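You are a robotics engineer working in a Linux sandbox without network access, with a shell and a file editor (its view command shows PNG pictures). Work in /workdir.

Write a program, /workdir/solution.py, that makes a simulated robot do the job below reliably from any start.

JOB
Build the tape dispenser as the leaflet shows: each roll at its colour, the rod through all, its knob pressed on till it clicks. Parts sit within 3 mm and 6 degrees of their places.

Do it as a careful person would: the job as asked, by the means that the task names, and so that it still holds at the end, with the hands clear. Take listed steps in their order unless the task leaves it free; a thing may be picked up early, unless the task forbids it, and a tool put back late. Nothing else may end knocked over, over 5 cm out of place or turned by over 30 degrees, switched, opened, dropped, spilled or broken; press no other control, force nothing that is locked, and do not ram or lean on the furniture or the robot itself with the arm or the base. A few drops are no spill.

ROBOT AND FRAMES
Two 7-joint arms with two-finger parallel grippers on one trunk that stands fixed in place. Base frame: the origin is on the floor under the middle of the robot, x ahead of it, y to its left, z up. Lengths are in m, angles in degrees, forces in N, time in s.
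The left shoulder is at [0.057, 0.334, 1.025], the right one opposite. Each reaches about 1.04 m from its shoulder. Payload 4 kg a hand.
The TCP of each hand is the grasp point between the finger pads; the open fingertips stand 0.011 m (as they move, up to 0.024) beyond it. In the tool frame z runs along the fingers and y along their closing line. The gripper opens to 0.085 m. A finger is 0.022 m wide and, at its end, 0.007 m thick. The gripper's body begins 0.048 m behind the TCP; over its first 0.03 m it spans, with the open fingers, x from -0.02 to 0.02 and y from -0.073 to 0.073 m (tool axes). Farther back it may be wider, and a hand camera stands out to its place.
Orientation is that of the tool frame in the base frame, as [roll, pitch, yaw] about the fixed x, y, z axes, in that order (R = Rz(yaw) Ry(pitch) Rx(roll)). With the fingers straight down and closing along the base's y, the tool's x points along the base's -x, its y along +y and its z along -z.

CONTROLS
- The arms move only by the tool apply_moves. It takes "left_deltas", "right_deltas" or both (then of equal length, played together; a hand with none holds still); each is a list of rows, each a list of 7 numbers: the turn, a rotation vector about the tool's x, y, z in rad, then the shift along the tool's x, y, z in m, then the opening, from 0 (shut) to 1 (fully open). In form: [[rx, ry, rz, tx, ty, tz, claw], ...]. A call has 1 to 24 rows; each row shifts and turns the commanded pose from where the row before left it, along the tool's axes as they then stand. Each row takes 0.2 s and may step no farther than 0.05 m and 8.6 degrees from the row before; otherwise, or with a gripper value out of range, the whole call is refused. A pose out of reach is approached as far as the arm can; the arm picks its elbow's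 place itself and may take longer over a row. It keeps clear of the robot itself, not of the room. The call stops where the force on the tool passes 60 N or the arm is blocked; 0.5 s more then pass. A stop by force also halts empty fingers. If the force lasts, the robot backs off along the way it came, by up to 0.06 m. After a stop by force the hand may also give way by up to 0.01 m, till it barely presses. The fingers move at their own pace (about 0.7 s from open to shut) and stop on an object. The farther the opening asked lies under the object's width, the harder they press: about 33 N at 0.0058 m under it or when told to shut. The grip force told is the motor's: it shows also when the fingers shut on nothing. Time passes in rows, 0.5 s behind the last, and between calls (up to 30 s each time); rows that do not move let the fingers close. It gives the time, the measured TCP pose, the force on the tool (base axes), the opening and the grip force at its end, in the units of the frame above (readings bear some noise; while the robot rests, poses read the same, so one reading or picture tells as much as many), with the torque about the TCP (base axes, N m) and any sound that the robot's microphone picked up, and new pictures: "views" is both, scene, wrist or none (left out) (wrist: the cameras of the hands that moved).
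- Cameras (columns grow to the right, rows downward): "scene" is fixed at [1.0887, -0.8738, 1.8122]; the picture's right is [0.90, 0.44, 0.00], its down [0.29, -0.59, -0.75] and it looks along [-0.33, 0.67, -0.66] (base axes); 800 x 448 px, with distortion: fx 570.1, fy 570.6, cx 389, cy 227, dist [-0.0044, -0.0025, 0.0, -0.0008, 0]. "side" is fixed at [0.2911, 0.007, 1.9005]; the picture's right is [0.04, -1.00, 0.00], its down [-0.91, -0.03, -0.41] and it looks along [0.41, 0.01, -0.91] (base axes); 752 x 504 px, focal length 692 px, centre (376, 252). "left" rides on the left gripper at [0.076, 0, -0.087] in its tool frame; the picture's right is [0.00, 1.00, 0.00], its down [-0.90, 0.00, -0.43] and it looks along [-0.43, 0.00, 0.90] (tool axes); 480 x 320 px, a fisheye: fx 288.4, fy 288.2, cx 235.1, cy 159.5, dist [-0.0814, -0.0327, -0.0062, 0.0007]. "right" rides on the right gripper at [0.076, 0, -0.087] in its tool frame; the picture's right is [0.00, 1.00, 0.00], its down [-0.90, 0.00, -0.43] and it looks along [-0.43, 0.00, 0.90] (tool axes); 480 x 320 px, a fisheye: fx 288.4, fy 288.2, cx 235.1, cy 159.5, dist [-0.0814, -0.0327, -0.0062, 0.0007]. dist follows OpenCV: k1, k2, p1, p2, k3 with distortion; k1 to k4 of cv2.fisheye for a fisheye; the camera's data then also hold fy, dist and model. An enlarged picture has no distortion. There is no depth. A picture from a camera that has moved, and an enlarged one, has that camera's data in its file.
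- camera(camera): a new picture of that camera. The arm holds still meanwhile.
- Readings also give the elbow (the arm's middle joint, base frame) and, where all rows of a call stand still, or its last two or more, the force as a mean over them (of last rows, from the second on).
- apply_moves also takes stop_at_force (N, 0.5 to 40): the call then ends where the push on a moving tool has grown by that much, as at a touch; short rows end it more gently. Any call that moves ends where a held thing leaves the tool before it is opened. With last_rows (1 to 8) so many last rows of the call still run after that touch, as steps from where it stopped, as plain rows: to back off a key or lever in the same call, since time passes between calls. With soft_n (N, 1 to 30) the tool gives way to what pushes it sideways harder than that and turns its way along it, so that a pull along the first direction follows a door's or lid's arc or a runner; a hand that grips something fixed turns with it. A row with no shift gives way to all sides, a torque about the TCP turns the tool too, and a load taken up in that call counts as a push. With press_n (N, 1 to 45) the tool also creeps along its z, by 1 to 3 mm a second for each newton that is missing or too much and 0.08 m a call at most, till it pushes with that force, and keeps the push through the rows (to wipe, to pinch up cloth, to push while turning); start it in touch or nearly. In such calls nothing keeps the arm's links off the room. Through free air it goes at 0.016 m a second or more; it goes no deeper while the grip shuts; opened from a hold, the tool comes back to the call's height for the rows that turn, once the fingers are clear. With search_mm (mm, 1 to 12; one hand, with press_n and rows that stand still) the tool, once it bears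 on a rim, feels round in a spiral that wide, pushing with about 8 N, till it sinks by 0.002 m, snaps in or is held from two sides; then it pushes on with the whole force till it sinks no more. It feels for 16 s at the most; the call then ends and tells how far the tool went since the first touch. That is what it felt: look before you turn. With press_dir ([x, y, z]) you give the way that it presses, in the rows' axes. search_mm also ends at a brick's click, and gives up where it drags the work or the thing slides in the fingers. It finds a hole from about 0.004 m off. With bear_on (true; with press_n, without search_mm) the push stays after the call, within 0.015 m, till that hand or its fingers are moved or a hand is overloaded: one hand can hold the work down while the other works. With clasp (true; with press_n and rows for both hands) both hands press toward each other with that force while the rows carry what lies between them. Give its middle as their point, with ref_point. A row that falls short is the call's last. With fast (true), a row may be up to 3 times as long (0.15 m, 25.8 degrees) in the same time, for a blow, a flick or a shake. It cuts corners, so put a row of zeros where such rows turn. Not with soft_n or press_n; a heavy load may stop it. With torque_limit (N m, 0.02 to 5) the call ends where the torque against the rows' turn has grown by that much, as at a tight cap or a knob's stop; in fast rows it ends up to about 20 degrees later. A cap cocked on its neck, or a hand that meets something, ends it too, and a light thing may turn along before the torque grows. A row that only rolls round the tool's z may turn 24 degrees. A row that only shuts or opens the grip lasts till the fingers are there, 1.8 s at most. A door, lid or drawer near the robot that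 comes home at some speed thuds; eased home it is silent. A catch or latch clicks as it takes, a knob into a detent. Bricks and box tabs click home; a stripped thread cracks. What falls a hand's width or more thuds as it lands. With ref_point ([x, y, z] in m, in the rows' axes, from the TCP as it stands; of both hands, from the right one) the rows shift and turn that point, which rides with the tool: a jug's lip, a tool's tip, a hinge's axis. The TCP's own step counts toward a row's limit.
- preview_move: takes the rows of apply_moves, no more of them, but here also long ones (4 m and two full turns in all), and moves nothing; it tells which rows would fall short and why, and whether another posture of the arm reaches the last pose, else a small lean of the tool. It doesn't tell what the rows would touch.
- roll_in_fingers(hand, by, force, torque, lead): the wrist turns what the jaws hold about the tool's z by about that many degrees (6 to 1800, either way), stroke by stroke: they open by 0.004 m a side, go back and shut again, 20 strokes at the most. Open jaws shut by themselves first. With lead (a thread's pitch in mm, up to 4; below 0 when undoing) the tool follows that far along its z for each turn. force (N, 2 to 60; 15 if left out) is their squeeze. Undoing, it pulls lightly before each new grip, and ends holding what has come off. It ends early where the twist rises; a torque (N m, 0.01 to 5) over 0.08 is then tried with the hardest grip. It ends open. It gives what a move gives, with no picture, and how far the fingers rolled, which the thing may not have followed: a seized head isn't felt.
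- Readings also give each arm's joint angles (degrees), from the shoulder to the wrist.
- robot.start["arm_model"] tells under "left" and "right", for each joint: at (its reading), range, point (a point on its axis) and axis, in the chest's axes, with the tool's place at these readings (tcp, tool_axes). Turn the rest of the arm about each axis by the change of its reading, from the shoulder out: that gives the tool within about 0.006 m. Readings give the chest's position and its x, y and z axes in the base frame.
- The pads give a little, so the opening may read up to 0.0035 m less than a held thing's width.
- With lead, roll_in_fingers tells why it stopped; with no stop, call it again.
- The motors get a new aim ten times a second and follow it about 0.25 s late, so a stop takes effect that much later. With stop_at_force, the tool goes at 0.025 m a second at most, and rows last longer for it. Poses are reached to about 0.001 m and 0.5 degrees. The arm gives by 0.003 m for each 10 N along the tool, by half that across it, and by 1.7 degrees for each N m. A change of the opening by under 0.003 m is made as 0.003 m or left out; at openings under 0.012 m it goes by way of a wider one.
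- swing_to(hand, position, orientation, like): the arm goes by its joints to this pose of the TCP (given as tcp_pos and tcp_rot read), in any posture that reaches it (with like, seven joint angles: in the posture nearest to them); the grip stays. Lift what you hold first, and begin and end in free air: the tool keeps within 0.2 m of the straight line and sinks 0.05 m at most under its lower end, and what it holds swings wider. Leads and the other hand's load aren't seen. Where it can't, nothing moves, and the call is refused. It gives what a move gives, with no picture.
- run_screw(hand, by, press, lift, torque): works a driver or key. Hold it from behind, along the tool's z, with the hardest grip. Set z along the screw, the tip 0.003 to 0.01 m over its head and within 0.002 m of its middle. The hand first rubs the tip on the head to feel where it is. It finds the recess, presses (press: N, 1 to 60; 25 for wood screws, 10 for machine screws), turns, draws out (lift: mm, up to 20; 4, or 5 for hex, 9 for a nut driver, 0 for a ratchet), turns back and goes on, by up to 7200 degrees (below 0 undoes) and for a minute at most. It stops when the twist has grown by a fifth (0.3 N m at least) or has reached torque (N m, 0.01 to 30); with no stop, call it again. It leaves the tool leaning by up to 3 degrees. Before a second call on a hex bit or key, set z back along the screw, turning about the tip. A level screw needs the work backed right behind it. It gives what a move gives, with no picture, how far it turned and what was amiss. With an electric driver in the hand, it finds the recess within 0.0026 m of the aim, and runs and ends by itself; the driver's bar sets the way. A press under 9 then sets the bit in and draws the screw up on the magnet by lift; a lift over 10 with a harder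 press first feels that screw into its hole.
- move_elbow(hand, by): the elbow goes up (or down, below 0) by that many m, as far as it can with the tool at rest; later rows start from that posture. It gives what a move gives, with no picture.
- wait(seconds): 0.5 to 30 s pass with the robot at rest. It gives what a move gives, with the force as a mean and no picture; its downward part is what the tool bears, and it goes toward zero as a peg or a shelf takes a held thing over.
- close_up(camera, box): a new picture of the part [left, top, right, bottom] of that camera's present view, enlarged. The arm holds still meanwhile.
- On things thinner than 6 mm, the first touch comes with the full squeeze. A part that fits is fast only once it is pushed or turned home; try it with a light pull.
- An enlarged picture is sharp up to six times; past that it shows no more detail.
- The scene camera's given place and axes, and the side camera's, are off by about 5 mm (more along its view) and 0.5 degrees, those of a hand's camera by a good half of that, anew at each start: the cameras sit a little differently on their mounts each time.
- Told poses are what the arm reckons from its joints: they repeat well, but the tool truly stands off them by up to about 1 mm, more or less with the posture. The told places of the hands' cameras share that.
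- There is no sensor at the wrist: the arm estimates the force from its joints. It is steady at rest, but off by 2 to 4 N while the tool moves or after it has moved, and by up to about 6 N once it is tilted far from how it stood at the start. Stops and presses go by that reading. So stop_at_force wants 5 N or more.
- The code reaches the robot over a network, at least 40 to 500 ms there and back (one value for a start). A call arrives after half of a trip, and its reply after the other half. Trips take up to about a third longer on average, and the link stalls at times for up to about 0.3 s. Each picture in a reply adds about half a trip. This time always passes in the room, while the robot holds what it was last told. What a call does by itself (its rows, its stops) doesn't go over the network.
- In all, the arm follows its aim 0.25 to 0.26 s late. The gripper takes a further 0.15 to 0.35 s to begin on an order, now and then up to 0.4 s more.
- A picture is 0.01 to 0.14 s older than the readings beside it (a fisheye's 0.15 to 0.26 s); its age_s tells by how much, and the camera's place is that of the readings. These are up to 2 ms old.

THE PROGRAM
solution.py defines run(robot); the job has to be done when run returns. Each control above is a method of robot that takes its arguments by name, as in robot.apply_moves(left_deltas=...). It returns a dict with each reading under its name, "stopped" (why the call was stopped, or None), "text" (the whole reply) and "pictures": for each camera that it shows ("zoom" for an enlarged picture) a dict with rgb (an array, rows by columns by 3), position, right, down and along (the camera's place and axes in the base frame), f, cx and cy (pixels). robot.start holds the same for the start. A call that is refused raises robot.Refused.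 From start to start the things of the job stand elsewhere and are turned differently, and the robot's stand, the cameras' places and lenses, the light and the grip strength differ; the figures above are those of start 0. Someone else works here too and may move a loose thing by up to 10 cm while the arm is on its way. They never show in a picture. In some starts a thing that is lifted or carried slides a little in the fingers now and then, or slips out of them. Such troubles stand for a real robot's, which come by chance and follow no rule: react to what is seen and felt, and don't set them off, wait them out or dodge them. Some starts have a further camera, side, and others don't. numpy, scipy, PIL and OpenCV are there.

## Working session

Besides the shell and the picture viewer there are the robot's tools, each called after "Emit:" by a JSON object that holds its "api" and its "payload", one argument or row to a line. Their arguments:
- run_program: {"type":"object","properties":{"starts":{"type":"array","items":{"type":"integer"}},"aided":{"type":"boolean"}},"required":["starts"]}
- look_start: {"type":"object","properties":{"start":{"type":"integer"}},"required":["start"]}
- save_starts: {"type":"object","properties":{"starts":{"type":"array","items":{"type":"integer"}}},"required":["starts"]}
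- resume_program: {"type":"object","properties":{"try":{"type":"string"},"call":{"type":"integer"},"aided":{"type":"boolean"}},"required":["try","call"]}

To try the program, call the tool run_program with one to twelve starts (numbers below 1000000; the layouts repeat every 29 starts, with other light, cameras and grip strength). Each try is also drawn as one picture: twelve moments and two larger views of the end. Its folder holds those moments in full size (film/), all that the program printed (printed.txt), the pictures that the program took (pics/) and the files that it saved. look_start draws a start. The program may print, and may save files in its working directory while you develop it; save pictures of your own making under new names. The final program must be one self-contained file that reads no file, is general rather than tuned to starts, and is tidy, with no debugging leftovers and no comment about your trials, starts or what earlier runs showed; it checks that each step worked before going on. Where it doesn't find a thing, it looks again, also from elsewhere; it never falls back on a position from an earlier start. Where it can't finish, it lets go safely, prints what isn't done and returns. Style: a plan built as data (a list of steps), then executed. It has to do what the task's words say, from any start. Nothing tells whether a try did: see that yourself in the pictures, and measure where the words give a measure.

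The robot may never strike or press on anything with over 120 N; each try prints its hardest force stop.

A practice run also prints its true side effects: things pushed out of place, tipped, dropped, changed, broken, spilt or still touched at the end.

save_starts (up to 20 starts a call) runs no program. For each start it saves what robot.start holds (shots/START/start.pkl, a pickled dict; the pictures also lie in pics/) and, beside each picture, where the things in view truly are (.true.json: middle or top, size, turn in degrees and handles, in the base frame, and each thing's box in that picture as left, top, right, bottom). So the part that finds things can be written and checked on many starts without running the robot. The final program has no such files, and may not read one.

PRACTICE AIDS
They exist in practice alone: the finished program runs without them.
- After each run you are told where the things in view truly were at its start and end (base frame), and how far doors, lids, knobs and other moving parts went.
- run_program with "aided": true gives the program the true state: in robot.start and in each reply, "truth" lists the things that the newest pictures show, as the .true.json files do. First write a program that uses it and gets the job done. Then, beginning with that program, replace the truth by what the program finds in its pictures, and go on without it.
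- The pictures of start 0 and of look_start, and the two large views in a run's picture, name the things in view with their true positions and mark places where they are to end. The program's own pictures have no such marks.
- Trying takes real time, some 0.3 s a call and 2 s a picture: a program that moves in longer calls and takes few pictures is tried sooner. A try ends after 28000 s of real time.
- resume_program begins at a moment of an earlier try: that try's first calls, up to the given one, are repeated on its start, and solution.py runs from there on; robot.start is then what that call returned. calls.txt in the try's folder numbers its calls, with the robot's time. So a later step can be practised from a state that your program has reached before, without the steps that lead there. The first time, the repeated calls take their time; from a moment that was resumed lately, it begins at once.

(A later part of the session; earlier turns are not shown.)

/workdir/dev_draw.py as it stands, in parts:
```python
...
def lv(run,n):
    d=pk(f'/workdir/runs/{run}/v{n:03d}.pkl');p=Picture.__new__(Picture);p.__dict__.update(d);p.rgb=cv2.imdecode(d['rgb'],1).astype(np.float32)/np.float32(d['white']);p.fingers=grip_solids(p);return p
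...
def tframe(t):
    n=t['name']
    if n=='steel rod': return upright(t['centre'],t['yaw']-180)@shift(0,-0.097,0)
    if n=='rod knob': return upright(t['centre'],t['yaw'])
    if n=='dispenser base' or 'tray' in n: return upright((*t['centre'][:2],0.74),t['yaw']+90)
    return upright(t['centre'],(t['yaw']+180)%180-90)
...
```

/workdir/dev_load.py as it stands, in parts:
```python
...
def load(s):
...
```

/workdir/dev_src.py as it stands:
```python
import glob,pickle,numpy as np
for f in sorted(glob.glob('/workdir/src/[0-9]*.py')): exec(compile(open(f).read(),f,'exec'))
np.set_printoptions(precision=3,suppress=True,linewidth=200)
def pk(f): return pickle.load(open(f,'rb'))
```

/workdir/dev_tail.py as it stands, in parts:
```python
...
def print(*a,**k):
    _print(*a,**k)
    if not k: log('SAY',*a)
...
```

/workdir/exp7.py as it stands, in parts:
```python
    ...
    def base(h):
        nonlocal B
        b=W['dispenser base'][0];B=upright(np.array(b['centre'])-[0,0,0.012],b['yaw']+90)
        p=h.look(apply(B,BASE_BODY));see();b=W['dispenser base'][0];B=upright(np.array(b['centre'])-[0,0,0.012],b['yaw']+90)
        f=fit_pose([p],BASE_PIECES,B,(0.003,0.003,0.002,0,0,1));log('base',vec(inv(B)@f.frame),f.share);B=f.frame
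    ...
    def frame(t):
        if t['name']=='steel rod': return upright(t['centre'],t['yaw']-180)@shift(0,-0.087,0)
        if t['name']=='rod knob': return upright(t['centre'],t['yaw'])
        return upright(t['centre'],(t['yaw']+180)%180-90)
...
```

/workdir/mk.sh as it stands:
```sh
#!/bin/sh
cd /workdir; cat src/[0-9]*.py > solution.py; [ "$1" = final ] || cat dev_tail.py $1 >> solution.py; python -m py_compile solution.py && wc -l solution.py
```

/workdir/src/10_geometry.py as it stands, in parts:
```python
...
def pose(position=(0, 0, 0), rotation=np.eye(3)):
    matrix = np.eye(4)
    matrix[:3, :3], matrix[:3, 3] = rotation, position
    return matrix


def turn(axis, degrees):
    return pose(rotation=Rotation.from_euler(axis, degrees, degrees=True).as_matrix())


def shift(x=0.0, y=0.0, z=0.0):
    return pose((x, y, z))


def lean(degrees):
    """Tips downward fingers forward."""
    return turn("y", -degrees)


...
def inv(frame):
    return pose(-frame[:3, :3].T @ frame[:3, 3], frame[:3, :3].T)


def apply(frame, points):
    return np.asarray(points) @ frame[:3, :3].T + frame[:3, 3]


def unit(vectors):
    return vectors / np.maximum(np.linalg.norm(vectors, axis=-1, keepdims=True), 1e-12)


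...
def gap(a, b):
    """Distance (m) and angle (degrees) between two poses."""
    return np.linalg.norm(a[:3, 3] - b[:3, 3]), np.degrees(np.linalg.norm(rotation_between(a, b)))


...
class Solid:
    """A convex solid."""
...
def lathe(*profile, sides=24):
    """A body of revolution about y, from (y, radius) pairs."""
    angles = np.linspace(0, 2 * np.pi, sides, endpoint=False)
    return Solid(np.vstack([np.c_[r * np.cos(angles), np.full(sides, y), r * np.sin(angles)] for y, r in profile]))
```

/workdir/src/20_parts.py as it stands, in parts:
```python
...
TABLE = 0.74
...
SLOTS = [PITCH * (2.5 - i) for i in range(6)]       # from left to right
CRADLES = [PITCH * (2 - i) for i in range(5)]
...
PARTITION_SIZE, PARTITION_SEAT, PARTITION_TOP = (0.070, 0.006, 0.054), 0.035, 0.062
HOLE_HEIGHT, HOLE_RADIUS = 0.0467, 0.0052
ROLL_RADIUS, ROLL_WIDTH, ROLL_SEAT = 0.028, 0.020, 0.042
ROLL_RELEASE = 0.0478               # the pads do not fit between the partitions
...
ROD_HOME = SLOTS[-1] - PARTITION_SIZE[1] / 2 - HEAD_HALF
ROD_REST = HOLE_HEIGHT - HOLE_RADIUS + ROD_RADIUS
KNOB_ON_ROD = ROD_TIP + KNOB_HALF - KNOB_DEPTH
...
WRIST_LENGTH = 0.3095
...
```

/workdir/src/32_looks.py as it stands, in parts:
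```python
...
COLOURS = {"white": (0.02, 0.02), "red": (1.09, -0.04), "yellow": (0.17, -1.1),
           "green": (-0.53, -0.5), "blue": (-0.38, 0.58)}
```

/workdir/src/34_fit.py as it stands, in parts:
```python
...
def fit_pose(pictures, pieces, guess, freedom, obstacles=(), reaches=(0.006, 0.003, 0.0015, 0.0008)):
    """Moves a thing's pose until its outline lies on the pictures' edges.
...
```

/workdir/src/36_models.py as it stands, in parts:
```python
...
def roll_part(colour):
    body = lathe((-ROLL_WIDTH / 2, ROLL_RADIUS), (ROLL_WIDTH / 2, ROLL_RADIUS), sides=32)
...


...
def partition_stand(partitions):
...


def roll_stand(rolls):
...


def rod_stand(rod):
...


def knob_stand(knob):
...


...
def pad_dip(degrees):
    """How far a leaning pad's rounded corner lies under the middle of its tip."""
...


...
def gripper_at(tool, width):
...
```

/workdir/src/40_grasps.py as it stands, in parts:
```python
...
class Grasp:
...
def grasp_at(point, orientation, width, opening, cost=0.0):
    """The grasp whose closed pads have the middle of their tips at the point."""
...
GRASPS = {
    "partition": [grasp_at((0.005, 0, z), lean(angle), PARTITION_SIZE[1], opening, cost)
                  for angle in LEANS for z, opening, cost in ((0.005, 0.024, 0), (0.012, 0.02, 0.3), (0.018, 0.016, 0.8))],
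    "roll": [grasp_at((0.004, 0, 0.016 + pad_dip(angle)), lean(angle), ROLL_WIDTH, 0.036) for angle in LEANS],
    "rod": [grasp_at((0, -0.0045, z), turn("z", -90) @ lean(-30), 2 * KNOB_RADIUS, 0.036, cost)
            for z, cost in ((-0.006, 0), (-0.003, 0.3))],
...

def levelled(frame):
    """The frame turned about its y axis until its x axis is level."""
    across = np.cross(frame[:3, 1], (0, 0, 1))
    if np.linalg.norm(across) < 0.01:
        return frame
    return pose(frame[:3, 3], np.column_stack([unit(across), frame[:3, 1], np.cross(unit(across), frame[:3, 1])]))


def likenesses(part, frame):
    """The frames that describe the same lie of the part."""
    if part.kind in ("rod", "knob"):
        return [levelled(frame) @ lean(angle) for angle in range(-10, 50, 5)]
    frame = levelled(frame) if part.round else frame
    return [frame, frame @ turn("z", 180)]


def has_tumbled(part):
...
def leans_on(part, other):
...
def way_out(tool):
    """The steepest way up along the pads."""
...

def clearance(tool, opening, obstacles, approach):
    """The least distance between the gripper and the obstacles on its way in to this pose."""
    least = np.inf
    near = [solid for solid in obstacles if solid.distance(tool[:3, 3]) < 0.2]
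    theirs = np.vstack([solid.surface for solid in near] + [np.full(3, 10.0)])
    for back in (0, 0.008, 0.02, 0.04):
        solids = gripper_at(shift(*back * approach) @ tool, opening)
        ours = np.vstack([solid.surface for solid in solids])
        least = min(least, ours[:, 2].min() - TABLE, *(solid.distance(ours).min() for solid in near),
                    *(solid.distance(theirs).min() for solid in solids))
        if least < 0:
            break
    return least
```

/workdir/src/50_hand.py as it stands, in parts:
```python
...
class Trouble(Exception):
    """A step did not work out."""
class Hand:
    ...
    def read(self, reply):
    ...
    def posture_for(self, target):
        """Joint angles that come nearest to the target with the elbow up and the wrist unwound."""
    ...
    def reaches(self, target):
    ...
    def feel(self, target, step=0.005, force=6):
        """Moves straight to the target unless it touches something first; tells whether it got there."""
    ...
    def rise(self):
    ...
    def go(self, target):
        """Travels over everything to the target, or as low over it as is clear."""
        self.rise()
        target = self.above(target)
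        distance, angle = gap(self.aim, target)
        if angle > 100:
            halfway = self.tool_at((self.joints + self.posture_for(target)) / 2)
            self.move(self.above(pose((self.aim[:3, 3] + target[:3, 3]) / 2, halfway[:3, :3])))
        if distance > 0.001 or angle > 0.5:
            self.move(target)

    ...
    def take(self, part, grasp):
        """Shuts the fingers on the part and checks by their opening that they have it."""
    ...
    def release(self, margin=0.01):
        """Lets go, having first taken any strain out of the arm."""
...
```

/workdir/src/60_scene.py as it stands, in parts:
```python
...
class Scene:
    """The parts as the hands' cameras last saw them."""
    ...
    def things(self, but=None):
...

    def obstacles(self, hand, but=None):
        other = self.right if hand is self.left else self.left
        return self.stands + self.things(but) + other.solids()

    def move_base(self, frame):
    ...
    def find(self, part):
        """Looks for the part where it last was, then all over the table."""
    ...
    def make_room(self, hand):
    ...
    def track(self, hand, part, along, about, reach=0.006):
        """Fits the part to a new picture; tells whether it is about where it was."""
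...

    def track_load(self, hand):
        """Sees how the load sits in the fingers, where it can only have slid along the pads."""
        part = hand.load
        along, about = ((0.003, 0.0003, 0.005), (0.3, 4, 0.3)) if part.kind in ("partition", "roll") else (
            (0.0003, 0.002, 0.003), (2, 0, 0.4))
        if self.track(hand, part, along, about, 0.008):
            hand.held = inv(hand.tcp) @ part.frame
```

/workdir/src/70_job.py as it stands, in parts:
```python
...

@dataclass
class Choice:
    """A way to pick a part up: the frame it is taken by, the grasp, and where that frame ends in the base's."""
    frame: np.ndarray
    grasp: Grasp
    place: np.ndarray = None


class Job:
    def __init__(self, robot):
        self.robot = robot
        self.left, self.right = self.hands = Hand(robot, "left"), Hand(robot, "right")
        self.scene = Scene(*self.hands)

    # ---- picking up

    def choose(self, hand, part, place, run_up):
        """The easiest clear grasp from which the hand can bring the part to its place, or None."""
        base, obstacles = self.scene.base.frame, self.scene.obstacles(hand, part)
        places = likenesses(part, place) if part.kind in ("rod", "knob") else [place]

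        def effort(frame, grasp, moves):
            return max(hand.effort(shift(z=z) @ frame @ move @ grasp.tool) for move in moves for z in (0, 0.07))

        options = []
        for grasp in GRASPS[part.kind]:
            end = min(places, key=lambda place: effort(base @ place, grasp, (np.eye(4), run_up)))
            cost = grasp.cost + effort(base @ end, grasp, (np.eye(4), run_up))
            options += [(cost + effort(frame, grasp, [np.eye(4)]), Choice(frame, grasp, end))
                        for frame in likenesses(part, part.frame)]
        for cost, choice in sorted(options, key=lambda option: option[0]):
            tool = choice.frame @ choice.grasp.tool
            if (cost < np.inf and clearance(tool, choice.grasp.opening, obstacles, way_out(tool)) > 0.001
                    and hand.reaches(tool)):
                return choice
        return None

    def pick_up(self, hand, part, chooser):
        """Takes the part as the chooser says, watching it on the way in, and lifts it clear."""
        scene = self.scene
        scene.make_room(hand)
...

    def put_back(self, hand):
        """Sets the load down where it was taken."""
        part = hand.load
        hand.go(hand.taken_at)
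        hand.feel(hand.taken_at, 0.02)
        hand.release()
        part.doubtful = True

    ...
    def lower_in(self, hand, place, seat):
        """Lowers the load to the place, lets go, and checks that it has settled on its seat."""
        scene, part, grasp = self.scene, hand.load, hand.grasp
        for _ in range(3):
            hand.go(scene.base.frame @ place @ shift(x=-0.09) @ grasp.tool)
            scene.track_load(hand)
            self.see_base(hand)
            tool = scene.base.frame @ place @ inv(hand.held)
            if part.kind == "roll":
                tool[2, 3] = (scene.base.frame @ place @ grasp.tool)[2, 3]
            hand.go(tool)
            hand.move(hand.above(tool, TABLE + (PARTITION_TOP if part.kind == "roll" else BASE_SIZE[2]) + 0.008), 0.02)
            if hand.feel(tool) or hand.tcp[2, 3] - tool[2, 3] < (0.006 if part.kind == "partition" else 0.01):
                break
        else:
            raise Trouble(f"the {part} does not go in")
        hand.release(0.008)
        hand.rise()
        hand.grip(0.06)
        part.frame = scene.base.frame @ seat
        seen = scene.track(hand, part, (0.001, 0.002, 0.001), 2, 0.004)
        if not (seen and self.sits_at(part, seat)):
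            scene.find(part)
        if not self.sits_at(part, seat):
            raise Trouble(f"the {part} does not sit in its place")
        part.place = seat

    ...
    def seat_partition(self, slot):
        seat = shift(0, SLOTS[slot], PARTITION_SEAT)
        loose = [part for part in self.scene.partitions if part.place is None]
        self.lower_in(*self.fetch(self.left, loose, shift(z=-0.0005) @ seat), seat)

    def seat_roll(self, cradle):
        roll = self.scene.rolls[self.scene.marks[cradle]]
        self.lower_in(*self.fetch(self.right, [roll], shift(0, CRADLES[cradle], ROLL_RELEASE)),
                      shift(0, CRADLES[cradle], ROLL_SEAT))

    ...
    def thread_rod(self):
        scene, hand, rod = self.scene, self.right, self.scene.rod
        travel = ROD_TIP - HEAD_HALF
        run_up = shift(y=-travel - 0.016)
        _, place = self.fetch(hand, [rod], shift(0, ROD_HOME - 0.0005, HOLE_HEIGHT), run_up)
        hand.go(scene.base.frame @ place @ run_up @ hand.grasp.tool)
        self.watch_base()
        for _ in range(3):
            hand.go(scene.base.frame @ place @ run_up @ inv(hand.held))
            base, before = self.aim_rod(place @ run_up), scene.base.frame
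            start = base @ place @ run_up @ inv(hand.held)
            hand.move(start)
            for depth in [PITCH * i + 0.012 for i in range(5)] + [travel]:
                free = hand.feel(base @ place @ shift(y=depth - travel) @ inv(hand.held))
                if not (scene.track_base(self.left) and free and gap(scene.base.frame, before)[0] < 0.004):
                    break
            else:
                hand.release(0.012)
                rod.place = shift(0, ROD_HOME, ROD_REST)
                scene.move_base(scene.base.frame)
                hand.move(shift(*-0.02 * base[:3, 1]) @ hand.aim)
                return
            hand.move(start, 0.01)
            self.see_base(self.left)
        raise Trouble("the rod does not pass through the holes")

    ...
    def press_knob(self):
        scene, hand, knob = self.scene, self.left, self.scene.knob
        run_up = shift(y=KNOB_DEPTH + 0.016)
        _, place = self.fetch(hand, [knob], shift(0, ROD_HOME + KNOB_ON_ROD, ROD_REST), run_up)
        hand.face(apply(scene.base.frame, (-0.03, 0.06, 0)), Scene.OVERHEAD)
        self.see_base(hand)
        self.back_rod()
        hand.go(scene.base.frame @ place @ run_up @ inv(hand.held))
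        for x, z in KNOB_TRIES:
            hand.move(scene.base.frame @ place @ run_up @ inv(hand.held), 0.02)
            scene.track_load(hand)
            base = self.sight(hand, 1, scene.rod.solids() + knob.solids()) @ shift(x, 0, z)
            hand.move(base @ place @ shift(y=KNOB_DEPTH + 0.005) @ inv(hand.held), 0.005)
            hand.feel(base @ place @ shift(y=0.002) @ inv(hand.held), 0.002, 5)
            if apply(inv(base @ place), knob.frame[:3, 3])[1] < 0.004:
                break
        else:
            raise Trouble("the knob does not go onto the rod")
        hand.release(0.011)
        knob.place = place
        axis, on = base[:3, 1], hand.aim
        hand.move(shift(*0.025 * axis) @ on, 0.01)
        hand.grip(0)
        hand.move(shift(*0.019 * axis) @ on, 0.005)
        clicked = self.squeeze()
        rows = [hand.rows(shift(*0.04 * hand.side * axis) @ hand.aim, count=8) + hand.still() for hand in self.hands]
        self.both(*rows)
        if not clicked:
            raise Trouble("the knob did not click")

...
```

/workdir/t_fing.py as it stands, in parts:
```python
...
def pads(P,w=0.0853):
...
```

```bash
cd /workdir; cat > trk.py <<'E'
import sys,glob,pickle
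run=sys.argv[1];last={}
for f in sorted(glob.glob(f'runs/{run}/v*.pkl')):
    for t in pickle.load(open(f,'rb'))['truth']:
        if t['name'] in('dispenser base','partition tray','satin roll tray'):
            v=(round(t['centre'][0]*1e3),round(t['centre'][1]*1e3),t['yaw'])
            if last.get(t['name'],v)!=v: print(f[-8:-4],t['name'][:9],last[t['name']],v,end=' | ')
            last[t['name']]=v
print()
E
python trk.py 016_start2; awk '/#26[6-9] |#27[0-9] |#2[89][0-9] |#30[0-5] /' runs/016_start2/log.txt | grep "^    #" | sed 's/  */ /g' | cut -c1-150
cat > t1.py <<'E'
from dev_draw import *
def lf(run,n):
    d=pk(f'runs/{run}/f{n:03d}.pkl');d['pictures']=[lv(run,k) for k in d['pics']]
    d['obs']=[Solid(v.astype(float),p.astype(float),v) for v,p in d['obstacles']];return d
for R,W,c in((.028,.02,0),(.028,.02,.001),(.0275,.02,0),(.028,.0195,0),(.028,.0196,.0005)):
    o=[]
    for n,col in((42,'white'),(46,'red'),(47,'red'),(50,'red'),(51,'yellow'),(52,'yellow'),(56,'green'),(57,'green')):
        d=lf('016_start2',n);P=roll_part(col);P.pieces[0].solid=lathe((-W/2,R-c),(-W/2+c+1e-5,R),(W/2-c-1e-5,R),(W/2,R-c),sides=48)
        f=fit_pose(d['pictures'],P.pieces,d['frame'],(.004,.004,.004,1,0,3),d['obs'],(.002,.001,.0005));o.append(f'{(f.frame[2,3]-(.782 if n==50 else .772))*1e3:.1f}/{f.share:.2f}')
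    print(R,W,c,*o)
E
python t1.py
```

```text
v021 dispenser (775, 95, -85.0) (775, 96, -85.0) | v024 partition (665, 367, -93.0) (665, 366, -93.0) | v029 partition (665, 366, -93.0) (665, 365, -93.0) | v036 dispenser (775, 96, -85.0) (776, 96, -85.0) | v041 dispenser (776, 96, -85.0) (775, 95, -85.0) | v074 satin rol (686, -187, -81.0) (685, -187, -81.0) | v081 dispenser (775, 95, -85.0) (775, 96, -85.0) | v089 dispenser (775, 96, -85.0) (779, 98, -84.0) | 
 #267 t352.4 feel r p [780.7 -22.2 799.2] F [1.1, -3.4, 1.3] w 0.0216 q [ 16 65 8 54 -49 47 -64]
 #269 t354.3 apply r p [781.8 -21.2 798.9] F [1.5, -2.4, 2.4] w 0.0336 q [ 16 65 8 54 -49 47 -64]
 #270 t355.2 apply r p [782.7 -41.5 798.7] F [-0.2, -1.3, 1.7] w 0.0336 q [ 14 65 8 55 -49 47 -62]
 #271 t356.8 apply r p [782.8 -41.3 856.1] F [-1.0, -1.7, 1.3] w 0.0336 q [ 15 60 10 53 -47 52 -66]
 #272 t360.4 apply r p [ 480.1 -459.7 1029.5] F [2.1, -0.6, 1.6] w 0.0336 q [-12 4 13 111 -17 43 35]
 #273 t364.1 apply l p [607.8 334.4 848.5] F [-2.0, 0.0, 0.3] w 0.036 q [ 8 47 31 80 -40 68 -54]
 #275 t365.2 apply l p [606.4 332.4 820.8] F [0.1, -0.2, -0.8] w 0.036 q [ 7 49 29 81 -41 65 -51]
 #276 t367.8 feel l p [606.7 333. 775.5] F [-1.2, 0.4, -0.4] w 0.036 q [ 7 54 28 82 -44 61 -48]
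 #278 t369.2 apply l p [606.7 333. 775.7] F [-1.3, 0.2, -0.3] w 0.0216 q [ 7 54 28 82 -44 61 -48]
 #279 t370.4 apply l p [606.8 332.8 800.2] F [-1.7, -0.8, 0.1] w 0.0216 q [ 7 51 29 82 -42 63 -49]
 #280 t371.7 apply l p [606.6 332.2 857.7] F [-1.0, -0.3, 1.0] w 0.0216 q [ 8 47 31 79 -39 70 -53]
 #281 t375.4 apply l p [666.6 154.3 887. ] F [-0.9, 0.9, -0.1] w 0.0216 q [ 34 38 23 91 -12 28 -10]
 #283 t379.5 apply r p [784.6 -49.7 850.3] F [2.7, -2.8, 2.7] w 0.0 q [ 13 65 10 43 -44 62 -74]
 #284 t380.9 apply r p [784.8 -50.5 800.7] F [-0.5, -1.2, 0.6] w 0.0 q [ 13 68 9 46 -45 56 -70]
 #285 t382.4 apply r p [782.7 -34.5 800.7] F [2.0, -0.7, 3.0] w 0.0 q [ 14 68 9 45 -45 57 -71]
 #286 t386.2 apply l p [760.2 237.4 856.5] F [-1.0, 0.4, -1.5] w 0.0216 q [ 13 57 29 56 -44 66 -75]
 #287 t387.6 apply l p [759.3 236.1 806.9] F [-0.2, 0.9, -0.2] w 0.0216 q [ 14 61 30 59 -46 60 -72]
 #290 t389.1 apply l p [761.2 226.5 807.2] F [-0.2, 0.2, -0.9] w 0.0216 q [ 14 61 29 58 -47 60 -72]
 #291 t391.5 feel l p [761.7 212.8 806.7] F [-1.6, -0.3, -2.4] w 0.0216 q [ 15 61 29 57 -47 61 -73]
 #292 t393.0 apply l p [761.8 212.9 806.9] F [-1.6, 0.0, -2.2] w 0.0328 q [ 15 61 29 57 -47 61 -73]
 #293 t394.4 apply l p [759.7 238.1 807.1] F [-0.3, 1.0, 1.1] w 0.0328 q [ 13 61 28 58 -46 61 -71]
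 #294 t396.2 apply l p [758.8 238.4 807. ] F [-2.1, 1.0, -0.8] w 0.0 q [ 13 61 28 58 -46 61 -71]
 #295 t397.4 apply l p [759. 232.3 806.7] F [-2.2, -1.0, -0.2] w 0.0 q [ 13 61 28 58 -46 61 -71]
 #296 t399.5 apply l p [760.7 229. 807. ] F [-1.9, 5.6, 1.6] w 0.0 q [ 14 61 29 58 -46 61 -72]
 #296 t399.5 apply r p [783.4 -32.7 801.2] F [2.9, -6.8, 3.1] w 0.0 q [ 14 68 9 44 -45 57 -72]
 #297 t401.7 apply l p [761.2 229. 807.2] F [-2.2, 10.5, 2.1] w 0.0 q [ 14 61 29 58 -46 61 -73]
 #297 t401.7 apply r p [784.3 -32.1 801.1] F [4.1, -12.6, 3.7] w 0.0 q [ 15 68 9 44 -44 57 -72]
 #298 t403.9 apply l p [762.2 228.9 807.4] F [-3.4, 16.6, 2.2] w 0.0 q [ 14 61 29 58 -46 61 -74]
 #298 t403.9 apply r p [785.6 -31.7 801.4] F [3.6, -18.8, 4.2] w 0.0 q [ 15 68 10 44 -44 57 -73]
 #299 t406.0 apply l p [762.7 228.4 807.5] F [-4.5, 23.1, 2.0] w 0.0 q [ 15 61 30 57 -45 61 -75]
 #299 t406.0 apply r p [788. -31.1 801.4] F [2.7, -24.6, 4.7] w 0.0 q [ 15 68 10 43 -44 57 -74]
 #300 t408.2 apply l p [764. 227.3 808.1] F [-5.9, 31.7, 4.8] w 0.0 q [ 15 61 30 57 -45 61 -76] heard: snap
 #300 t408.2 apply r p [789.4 -30.9 801.5] F [2.7, -32.2, 4.8] w 0.0 q [ 16 68 11 43 -44 57 -75] heard: snap
 #301 t410.6 apply l p [760.8 235.7 803.6] F [-0.8, 0.6, -2.2] w 0.0 q [ 12 61 28 58 -46 60 -71]
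 #301 t410.6 apply r p [784.6 -37.5 799.8] F [1.4, -0.7, 1.8] w 0.0 q [ 14 69 8 44 -44 57 -71]
 #302 t411.9 apply r p [784.1 -37.7 851.5] F [0.6, -2.7, 1.1] w 0.0 q [ 14 65 9 42 -43 62 -75]
 #303 t415.5 apply r p [ 479. -459.8 1029.3] F [1.9, -0.4, 1.9] w 0.0 q [-16 4 9 112 -16 42 35]
 #304 t416.7 apply l p [760.7 236.7 845.3] F [-0.5, 0.2, -1.1] w 0.0851 q [ 12 58 28 56 -44 65 -74]
 #305 t420.5 apply l p [698.9 127.1 887.5] F [-3.1, -0.2, -1.4] w 0.0851 q [ 35 43 24 82 -12 34 -12]
0.028 0.02 0 -0.1/0.68 -4.1/0.88 -2.6/0.89 -2.8/0.88 -3.3/0.86 -2.4/0.85 -4.1/0.87 -2.7/0.87
0.028 0.02 0.001 -0.1/0.72 -2.6/0.92 -0.9/1.00 -1.2/1.00 -1.6/0.98 -0.7/0.91 -2.6/0.99 -1.0/0.99
0.0275 0.02 0 2.8/0.55 -3.8/0.87 -2.4/0.87 -2.5/0.87 -3.0/0.87 -2.3/0.83 -3.8/0.87 -2.3/0.86
0.028 0.0195 0 0.1/0.78 -0.2/1.00 -0.0/1.00 0.5/0.99 0.3/0.99 0.2/1.00 -0.4/1.00 -0.1/1.00
0.028 0.0196 0.0005 0.1/0.79 -0.3/1.00 0.0/1.00 0.4/1.00 0.3/1.00 0.2/0.98 -0.5/1.00 -0.0/1.00
```

```bash
cd /workdir; python - <<'E'
s=open('src/20_parts.py').read()
s=s.replace("= 0.028, 0.020, 0.042","= 0.028, 0.0195, 0.042")
open('src/20_parts.py','w').write(s)

s=open('src/40_grasps.py').read()
s=s.replace("range(-10, 50, 5)]","range(-45, 50, 5)]")
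s=s.replace('''def levelled(''','''def edge_grasps(part):
    """Grasps across the edges of a partition or roll that lies on a face."""
    if part.round:
        spans, depths, offsets = [(spin, 2 * ROLL_RADIUS) for spin in range(0, 360, 30)], (0.007, 0.002, -0.002), (0,)
    else:
        spans = [(spin, PARTITION_SIZE[0 if spin % 180 else 2]) for spin in range(0, 360, 90)]
        depths, offsets = (0.007, 0.004, 0.0015), (0, 0.012, -0.012, 0.02, -0.02)
    grasps = []
    for (spin, width), face, angle, depth, offset in itertools.product(spans, (0, 180), range(-45, 60, 15), depths, offsets):
        cost = 40 * (depths[0] - depth) + 8 * abs(offset) + abs(angle) / 300
        grasp = grasp_at((offset, 0, pad_dip(angle) - depth), lean(angle), width, width + 0.013, cost)
        grasp.tool = turn("z", face) @ turn("y", spin) @ turn("x", -90) @ grasp.tool
        grasps.append(grasp)
    return grasps


def levelled(''')
a=s.index('def clearance(')
s=s[:a]+'''def clearance(tool, grasp, obstacles, approach):
    """The least distance between the gripper and the obstacles, on its way in to this pose and as it shuts."""
    least = np.inf
    near = [solid for solid in obstacles if solid.distance(tool[:3, 3]) < 0.2]
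    theirs = np.vstack([solid.surface for solid in near] + [np.full(3, 10.0)])
    for back, opening in [(0, grasp.width)] + [(back, grasp.opening) for back in (0, 0.008, 0.02, 0.04)]:
        solids = gripper_at(shift(*back * approach) @ tool, opening)
        ours = np.vstack([solid.surface for solid in solids])
        least = min(least, ours[:, 2].min() - TABLE, *(solid.distance(ours).min() for solid in near),
                    *(solid.distance(theirs).min() for solid in solids))
        if least < 0:
            break
    return least


def meeting_frame(left, right, position, forward):
    """The pose at which a part is passed between tools that hold it so: they form a V that leans forward."""
    down, across = unit(left[:3, 2] + right[:3, 2]), unit(right[:3, 2] - left[:3, 2])
    return pose(position) @ lean(forward) @ pose(rotation=np.array([np.cross(down, across), across, -down]))


'''
open('src/40_grasps.py','w').write(s)

s=open('src/50_hand.py').read()
s=s.replace("if angle > 100:","if angle > 75:")
open('src/50_hand.py','w').write(s)

s=open('src/60_scene.py').read()
s=s.replace('''    def obstacles(self, hand, but=None):
        other = self.right if hand is self.left else self.left
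        return self.stands + self.things(but) + other.solids()
''','''    def other(self, hand):
        return self.right if hand is self.left else self.left

    def obstacles(self, hand, but=None):
        return self.stands + self.things(but) + self.other(hand).solids()
''').replace('''        other = self.right if hand is self.left else self.left
        other.go(other.aside)''','''        self.other(hand).go(self.other(hand).aside)''')
a=s.index('    def track_load')
s=s[:a]+'''    def track_load(self, hand):
        """Sees how the load sits in the fingers, where it can only have slid and turned along the pads."""
        part, closing = hand.load, abs(hand.grasp.tool[:3, 1])
        if self.track(hand, part, 0.004 - 0.0037 * closing, 0.4 + 4 * closing, 0.008):
            hand.held = inv(hand.tcp) @ part.frame


'''
open('src/60_scene.py','w').write(s)

s=open('src/70_job.py').read()
a=s.index('@dataclass');b=s.index('    def put_back')
s=s[:a]+'''@dataclass
class Choice:
    """A way to take a part: by which of its frames, with which grasp, and where that frame ends in the base's."""
    frame: np.ndarray
    grasp: Grasp
    place: np.ndarray = None


class Job:
    def __init__(self, robot):
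        self.robot = robot
        self.left, self.right = self.hands = Hand(robot, "left"), Hand(robot, "right")
        self.scene = Scene(*self.hands)

    # ---- choosing grasps

    def endings(self, hand, part, place, run_up):
        """The grasps with which the hand can build the part in: each with its cost and its way of lying there."""
        def effort(place, grasp):
            return max(hand.effort(shift(z=z) @ self.scene.base.frame @ place @ move @ grasp.tool)
                       for move in (np.eye(4), shift(y=run_up)) for z in (0, 0.07))

        places = likenesses(part, place) if part.kind in ("rod", "knob") else [place]
        ends = [(grasp, min(places, key=lambda place: effort(place, grasp))) for grasp in GRASPS[part.kind]]
        return [(grasp.cost + effort(end, grasp), grasp, end) for grasp, end in ends if effort(end, grasp) < np.inf]

    def feasible(self, hand, part, options):
        """Of the costed choices, those that the hand can reach without touching anything else, easiest first."""
        obstacles = self.scene.stands + self.scene.things(part)
        tools = [choice.frame @ choice.grasp.tool for _, choice in options]
        costs = [cost + max(hand.effort(tool), hand.effort(shift(z=0.07) @ tool)) for (cost, _), tool in zip(options, tools)]
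        for index in np.argsort(costs):
            tool, choice = tools[index], options[index][1]
            if (costs[index] < np.inf and clearance(tool, choice.grasp, obstacles, way_out(tool)) > 0.001
                    and hand.reaches(tool)):
                yield choice

    def direct_choice(self, hand, part, place, run_up):
        options = [(cost, Choice(frame, grasp, end)) for cost, grasp, end in self.endings(hand, part, place, run_up)
                   for frame in likenesses(part, part.frame)]
        return next(self.feasible(hand, part, options), None)

    def edge_choice(self, hand, part, place, run_up):
        """A grasp across the edges of a fallen part from which the other hand can take it over."""
        options = [(grasp.cost, Choice(part.frame, grasp)) for grasp in edge_grasps(part)]
        endings = self.endings(self.scene.other(hand), part, place, run_up)
        return next((choice for choice in self.feasible(hand, part, options)
                     if self.meeting(hand, part, choice.grasp.tool, choice.grasp.width, endings)), None)

    def meeting(self, giver, part, tool, width, endings):
        """Where to hold the part out, and the other hand's choice, its frame given in the part's; or None."""
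        taker = self.scene.other(giver)
        position = (0.6, np.clip(self.scene.base.frame[1, 3], -0.08, 0.08), TABLE + 0.17)
        spins = [turn("y", spin) for spin in (range(0, 360, 30) if part.round else [0])]
        options = []
        for (cost, grasp, end), spin, flip, forward in itertools.product(endings, spins, (0, 180), (10, 30)):
            choice = Choice(spin @ turn("z", flip), grasp, end)
            tools = {giver: tool, taker: choice.frame @ grasp.tool}
            if tools[giver][:3, 2] @ tools[taker][:3, 2] < 0.2:
                frame = meeting_frame(tools[self.left], tools[self.right], position, forward)
                options.append((cost + sum(hand.effort(frame @ tools[hand]) for hand in tools), frame, choice))
        for cost, frame, choice in sorted(options, key=lambda option: option[0])[:40]:
            second = frame @ choice.frame @ choice.grasp.tool
            if (cost < np.inf and clearance(second, choice.grasp, gripper_at(frame @ tool, width), -second[:3, 2]) > 0.003
                    and giver.reaches(frame @ tool) and taker.reaches(second)):
                return frame, choice
        return None

    # ---- getting a part into a hand

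    def pick_up(self, hand, part, choice, chooser):
        """Takes the part, watching it on the way in, and lifts it clear; gives the choice that it was taken by."""
        scene = self.scene
        scene.make_room(hand)
        freedom = (0.002, 2) if has_tumbled(part) else ((0.004, 0.004, 0.001), (1, 1, 3))
        for _ in range(4):
            if choice is None:
                break
            part.frame, tool = choice.frame, choice.frame @ choice.grasp.tool
            hand.opening = choice.grasp.opening
            hand.go(shift(*0.055 * way_out(tool)) @ tool)
            if not scene.track(hand, part, *freedom, 0.008):
                break
            distance, angle = gap(part.frame, choice.frame)
            if distance < 0.01 and angle < 8:
                seen, tool = part.frame, part.frame @ choice.grasp.tool
                hand.move(shift(*0.045 * way_out(tool)) @ tool)
                if not (hand.feel(tool, 0.02, 7) and scene.track(hand, part, 0.002, 2, 0.004)):
                    break
                if gap(part.frame, seen)[0] < 0.003:
                    for neighbour in scene.parts:
                        neighbour.doubtful |= leans_on(neighbour, part)
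                    hand.take(part, choice.grasp)
                    hand.move(shift(*0.025 * way_out(tool)) @ tool, 0.015)
                    hand.rise()
                    return choice
            choice = chooser()
        part.doubtful = True
        raise Trouble(f"the {part} is not where it was")

    def hand_over(self, giver, place, run_up):
        """Passes the load to the other hand, which takes it by its faces; gives that hand's choice."""
        scene, part, taker = self.scene, giver.load, self.scene.other(giver)
        scene.track_load(giver)
        meeting = self.meeting(giver, part, inv(giver.held), giver.width, self.endings(taker, part, place, run_up))
        if meeting is None:
            raise Trouble(f"the {part} cannot be handed over")
        frame, choice = meeting
        giver.go(frame @ inv(giver.held))
        scene.track_load(giver)
        taker.opening = choice.grasp.opening
        for back in (0.09, 0.05):
            taker.move(part.frame @ choice.frame @ choice.grasp.tool @ shift(z=-back))
            if not scene.track(taker, part, 0.002, 2):
                raise Trouble(f"the {taker.name} hand does not see the {part} that is held out to it")
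            giver.held = inv(giver.tcp) @ part.frame
        if not taker.feel(part.frame @ choice.frame @ choice.grasp.tool, 0.01):
            taker.move(taker.aim @ shift(z=-0.06), 0.02)
            raise Trouble("the hands got in each other's way")
        taker.take(part, choice.grasp)
        taker.taken_at = shift(*frame[:2, 3], TABLE + part.height - 0.004) @ choice.grasp.tool
        giver.release(0.013)
        giver.move(giver.aim @ shift(z=-0.08), 0.02)
        scene.make_room(taker)
        return choice

    def fetch(self, hands, parts, place, run_up=0.0):
        """Gets the easiest of the parts into one of the hands; gives that hand and where the part's frame is to end."""
        scene = self.scene
        for part in [scene.base, *parts]:
            if part.doubtful:
                scene.find(part)
        parts = sorted(parts, key=lambda part: (has_tumbled(part), gap(part.frame, scene.base.frame)[0]))
        ways = [self.direct_choice] + [self.edge_choice] * (parts[0].kind in ("partition", "roll"))
        for way, part, hand in itertools.product(ways, parts, hands):
            chooser = functools.partial(way, hand, part, place, run_up)
            choice = chooser()
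            if choice:
                choice = self.pick_up(hand, part, choice, chooser)
                if choice.place is None:
                    return scene.other(hand), self.hand_over(hand, place, run_up).place
                return hand, choice.place
        parts[0].doubtful = True
        raise Trouble(f"the {parts[0]} cannot be gripped where it lies")

'''+s[b:]
s=s.replace("self.fetch(self.left, loose,","self.fetch(self.hands, loose,").replace("self.fetch(self.right, [roll],","self.fetch(self.hands[::-1], [roll],")
s=s.replace("self.fetch(hand, [rod], shift(0, ROD_HOME - 0.0005, HOLE_HEIGHT), run_up)","self.fetch([hand], [rod], shift(0, ROD_HOME - 0.0005, HOLE_HEIGHT), run_up[1, 3])")
s=s.replace("self.fetch(hand, [knob], shift(0, ROD_HOME + KNOB_ON_ROD, ROD_REST), run_up)","self.fetch([hand], [knob], shift(0, ROD_HOME + KNOB_ON_ROD, ROD_REST), run_up[1, 3])")
s=s.replace("shift(*0.04 * hand.side * axis)","shift(*0.05 * hand.side * axis)")
open('src/70_job.py','w').write(s)
E
cat > t_reach.py <<'E'
from dev_draw import *
from dev_load import load
import time,sys
class R: pass
def mkjob(s):
    d,th=load(s);r=R();r.start=d;j=Job(r);sc=j.scene;g=lambda n:sorted([tframe(t) for t in th if t['name']==n],key=lambda F:-F[1,3])
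    sc.base.frame=g('dispenser base')[0];sc.rod.frame=g('steel rod')[0];sc.knob.frame=g('rod knob')[0]
    for p,F in zip(sc.partitions,g('partition')): p.frame=F
    for c,F in zip(('red','blue','green','white','yellow'),g('satin roll')): sc.rolls[c].frame=F
    for p in sc.parts: p.doubtful=False
    sc.stands=partition_stand(sc.partitions)+roll_stand(sc.rolls.values())+rod_stand(sc.rod)+knob_stand(sc.knob)
    return j,sc
def ang(T): return round(np.degrees(np.arccos(-T[2,2])))
if __name__=='__main__':
  for s in range(29):
    j,sc=mkjob(s);o=[];t0=time.time();worst=0
    def do(hands,part,place,ru=0):
        global worst
        for h in hands:
            c=j.direct_choice(h,part,place,ru)
            if c:
                T=sc.base.frame@c.place@c.grasp.tool;P=c.frame@c.grasp.tool
                st=max(np.linalg.norm(apply(X,(0,0,-WRIST_LENGTH))-h.shoulder) for X in(T,P,sc.base.frame@c.place@shift(y=ru)@c.grasp.tool));worst=max(worst,st)
                cl=clearance(T,Grasp(None,c.grasp.width,c.grasp.width+.008),sc.things(part),np.array([0,0,1.]))
                o.append(f"{h.name[0]}{ang(T)}{'*'*(c.grasp.cost>0)}{'!' if cl<0.0005 else ''}");part.place=c.place;sc.move_base(sc.base.frame);return
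        o.append('NONE')
    for y,p in zip(SLOTS,sc.partitions[::-1]): do(j.hands,p,shift(0,y,PARTITION_SEAT))
    for y,c in zip(CRADLES,COLOURS): do(j.hands[::-1],sc.rolls[c],shift(0,y,ROLL_RELEASE))
    do([j.right],sc.rod,shift(0,ROD_HOME-.0005,HOLE_HEIGHT),-.21);do([j.left],sc.knob,shift(0,ROD_HOME+KNOB_ON_ROD,ROD_REST),.028)
    print(s,*o,f'{worst:.3f} {time.time()-t0:.0f}s')
E
python t_reach.py
```

```text
0 l20 l20 l20 l25 l25 l30 r35 r30! r25! r25! r20! r30 l18 0.674 1s
1 l20 l20 l20 l20 l20 l20 r50 r45! r35! r30! r30! r31 l15 0.680 1s
2 l20 l20 l20 l20 l25 l30 r45 r40! r35! r35! r30! r36 l18 0.677 1s
3 l20 l20 l20 l20 l20 l20 r55 r45! r40! r30! r25! r30 l18 0.687 1s
4 l20 l20 l25 l35 l40 l50! r30 r25! r25! r25! r20! r41 l18 0.679 1s
5 l20 l20 l25 l30 l40 l50! r30 r25! r25! r25! r20! r45 l16 0.681 1s
6 l20 l20 l20 l25 l25 l30 r45 r40! r35! r30! r25! r31 l21 0.675 1s
7 l20 l20 l20 l20 l20 l25 r20 r20! r20! r20! r20! r30 l15 0.672 1s
8 l20 l20 l20 l20 l20 l20 r45 r40! r35! r30! r25! r31 l16 0.680 1s
9 l20 l20 l20 l20 l20 l20 r50 r40! r35! r30! r25! r31 l15 0.674 1s
10 l20 l20 l20 l20 l20 l20 r55 r45! r40! r30! r25! r30 l18 0.686 1s
11 l20 l20 l20 l20 l20 l20 r35 r30! r25! r25! r20! r33 l15 0.672 1s
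12 l20 l20 l20 l20 l20 l20 r45 r40! r35! r30! r25! r33 l16 0.672 1s
13 l20 l20 l20 l20 l25 l30 r20 r20! r20! r20! r20! r31 l15 0.670 1s
14 l20 l20 l20 l20 l20 l20 r50 r40! r35! r30! r25! r30 l18 0.677 1s
15 l20 l20 l20 l20 l20 l25 r30 r25! r25! r20! r20! r33 l15 0.671 1s
16 l20 l20 l20 l20 l20 l25 r45 r40! r35! r30! r25! r33 l18 0.673 1s
17 l20 l20 l20 l20 l20 l25 r35 r25! r20! r20! r20! r30 l18 0.670 1s
18 l20 l20 l20 l20 l20 l20 r30 r30! r25! r20! r20! r33 l15 0.673 1s
19 l20 l20 l20 l20 l20 l20 r45 r40! r30! r25! r25! r30 l16 0.676 1s
20 l20 l20 l20 l20 l20 l20 r40 r35! r30! r25! r20! r31 l15 0.673 1s
21 l20 l20 l20 l20 l20 l25 r30 r25! r25! r20! r20! r38 l15 0.680 1s
22 l20 l20 l20 l20 l20 l20 l30 l20! l40! r55! r45! r30 l21 0.706 1s
23 l20 l20 l20 l20 l20 l20 r35 r30! r25! r25! r20! r33 l15 0.671 1s
24 l20 l20 l20 l20 l20 l20 r30 r25! r20! r20! r20! r30 l15 0.670 1s
25 l20 l20 l20 l20 l20 l20 r50 r45! r35! r30! r30! r31 l15 0.681 1s
26 l20 l20 l20 l25 l30 l35 r30 r25! r25! r20! r20! r33 l16 0.669 1s
27 l20 l20 l20 l20 l20 l20 r45 r40! r35! r30! r25! r31 l16 0.670 1s
28 l20 l20 l20 l20 l20 l20 r55 r55! r45! r35! r30! r30 l21 0.716 1s
```

```bash
cd /workdir; sed -i 's/hand.release(0.008)/hand.release(0.008 if part.kind == "partition" else 0.006)/' src/70_job.py; cat > t_edge.py <<'E'
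from t_reach import *
rng=np.random.default_rng(1)
for s in (1,4,6,22,7):
  o=[]
  for case in range(10):
    j,sc=mkjob(s);isroll=case>=8
    for y,p in zip(SLOTS,sc.partitions[1:]+sc.partitions[:1]*isroll): p.place=shift(0,y,PARTITION_SEAT)
    sc.move_base(sc.base.frame);p=sc.rolls['white'] if isroll else sc.partitions[0];F=p.frame
    side=90 if case%2 else -90
    if isroll: p.frame=F@shift(-0.07,0,-0.018)@turn('x',side) if case==8 else F@shift(0.10,0,-0.022)@turn('x',side);sc.rod.doubtful=True
    elif case<4: p.frame=F@shift(0,-0.05,-0.012)@turn('z',rng.uniform(-20,20))@turn('x',side)
    elif case<6: p.frame=F@shift(-0.075,-0.05,-0.024)@turn('z',rng.uniform(-180,180))@turn('x',side)
    else: p.frame=F@shift(0,-0.06,-0.014)@turn('x',side+rng.choice([-16,16]))
    place=shift(0,CRADLES[0],ROLL_RELEASE) if isroll else shift(0,SLOTS[-1],PARTITION_SEAT);t0=time.time();r='NONE'
    for h in j.hands:
        c=j.edge_choice(h,p,place,0)
        if c:
            fr,c2=j.meeting(h,p,c.grasp.tool,c.grasp.width,j.endings(sc.other(h),p,place,0));A=fr@c.grasp.tool;B=fr@c2.frame@c2.grasp.tool
            r=f"{h.name[0]}{c.grasp.width*1e3:.0f} c{c.grasp.cost:.2f} t{ang(c.frame@c.grasp.tool)} q{h.posture_for(c.frame@c.grasp.tool)[6]:.0f}/{h.posture_for(A)[6]:.0f}/{sc.other(h).posture_for(B)[6]:.0f} V{ang(A)},{ang(B)}";break
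    o.append(f'{r} {time.time()-t0:.0f}s')
  print(s,' | '.join(o))
E
python t_edge.py; ./mk.sh
```

```text
1 l70 c0.00 t0 q99/-74/27 V46,46 1s | l70 c0.00 t0 q82/106/27 V46,46 1s | l70 c0.00 t0 q-65/106/27 V46,46 1s | l70 c0.00 t0 q82/106/27 V46,46 1s | l70 c0.22 t0 q-11/106/27 V46,46 1s | l70 c0.22 t0 q-51/-74/27 V46,46 1s | l70 c0.05 t1 q100/-66/32 V52,52 1s | l70 c0.00 t16 q84/106/27 V46,46 1s | l56 c0.10 t30 q-61/53/1 V48,48 1s | r56 c0.10 t30 q-35/80/26 V55,55 1s
1536 solution.py/workdir/t_reach.py:13: RuntimeWarning: invalid value encountered in arccos
  def ang(T): return round(np.degrees(np.arccos(-T[2,2])))
Traceback (most recent call last):
  File "/workdir/t_edge.py", line 19, in <module>
    r=f"{h.name[0]}{c.grasp.width*1e3:.0f} c{c.grasp.cost:.2f} t{ang(c.frame@c.grasp.tool)} q{h.posture_for(c.frame@c.grasp.tool)[6]:.0f}/{h.posture_for(A)[6]:.0f}/{sc.other(h).posture_for(B)[6]:.0f} V{ang(A)},{ang(B)}";break
                                                                 ~~~^^^^^^^^^^^^^^^^^^^^^^
  File "/workdir/t_reach.py", line 13, in ang
    def ang(T): return round(np.degrees(np.arccos(-T[2,2])))
                       ~~~~~^^^^^^^^^^^^^^^^^^^^^^^^^^^^^^^^
ValueError: cannot convert float NaN to integer
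```

```bash
cd /workdir; sed -i 's/np.arccos(-T\[2,2\])/np.arccos(min(1,-T[2,2]))/' t_reach.py; python t_edge.py
```

```text
1 l70 c0.00 t0 q99/-74/27 V46,46 1s | l70 c0.00 t0 q82/106/27 V46,46 1s | l70 c0.00 t0 q-65/106/27 V46,46 1s | l70 c0.00 t0 q82/106/27 V46,46 1s | l70 c0.22 t0 q-11/106/27 V46,46 1s | l70 c0.22 t0 q-51/-74/27 V46,46 1s | l70 c0.05 t1 q100/-66/32 V52,52 1s | l70 c0.00 t16 q84/106/27 V46,46 1s | l56 c0.10 t30 q-61/53/1 V48,48 1s | r56 c0.10 t30 q-35/80/26 V55,55 1s
4 l70 c0.00 t0 q-88/101/35 V46,46 1s | l70 c0.05 t15 q99/110/39 V53,53 1s | l70 c0.05 t15 q-87/110/39 V53,53 1s | l70 c0.05 t15 q92/110/39 V53,53 1s | l54 c0.32 t0 q-16/124/35 V46,46 1s | l70 c0.22 t0 q-31/-75/35 V46,46 1s | l70 c0.00 t16 q101/-75/35 V46,46 1s | l70 c0.05 t1 q86/110/39 V53,53 1s | l56 c0.15 t45 q-27/70/8 V56,56 1s | r56 c0.10 t30 q-20/85/22 V55,55 1s
6 l54 c0.37 t15 q18/-4/50 V51,51 1s | l54 c0.43 t15 q9/-14/11 V41,41 1s | l70 c0.10 t30 q-98/122/40 V60,60 1s | l54 c0.43 t15 q13/70/26 V49,49 1s | l70 c0.22 t0 q22/108/31 V46,46 1s | l70 c0.22 t0 q1/-72/31 V46,46 1s | l70 c0.10 t14 q-95/122/40 V60,60 1s | l54 c0.48 t34 q-49/64/12 V51,51 1s | l56 c0.15 t45 q-39/53/-4 V51,51 1s | r56 c0.10 t30 q-18/83/24 V55,55 1s
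22 l70 c0.05 t15 q-80/102/29 V52,52 1s | l70 c0.05 t15 q-87/-98/24 V40,40 1s | l54 c0.37 t15 q-7/-1/46 V51,51 1s | l54 c0.37 t15 q-6/98/30 V51,51 1s | l70 c0.22 t0 q25/-84/27 V46,46 0s | l54 c0.32 t0 q2/-14/27 V46,46 1s | l70 c0.00 t16 q-90/96/27 V46,46 1s | l70 c0.05 t1 q-75/-98/24 V40,40 5s | r56 c0.00 t0 q-19/67/38 V46,46 4s | r56 c0.10 t30 q-35/80/26 V55,55 1s
7 l70 c0.00 t0 q-74/102/35 V46,46 1s | l70 c0.00 t0 q73/102/35 V46,46 1s | l70 c0.00 t0 q-88/102/35 V46,46 1s | l70 c0.00 t0 q-72/-75/35 V46,46 0s | l70 c0.22 t0 q48/-75/35 V46,46 1s | l70 c0.22 t0 q-7/105/35 V46,46 1s | l70 c0.00 t16 q-74/102/35 V46,46 1s | l70 c0.00 t16 q-103/-75/35 V46,46 1s | l56 c0.15 t45 q-47/70/8 V56,56 1s | r56 c0.05 t15 q-7/82/28 V51,51 1s
```

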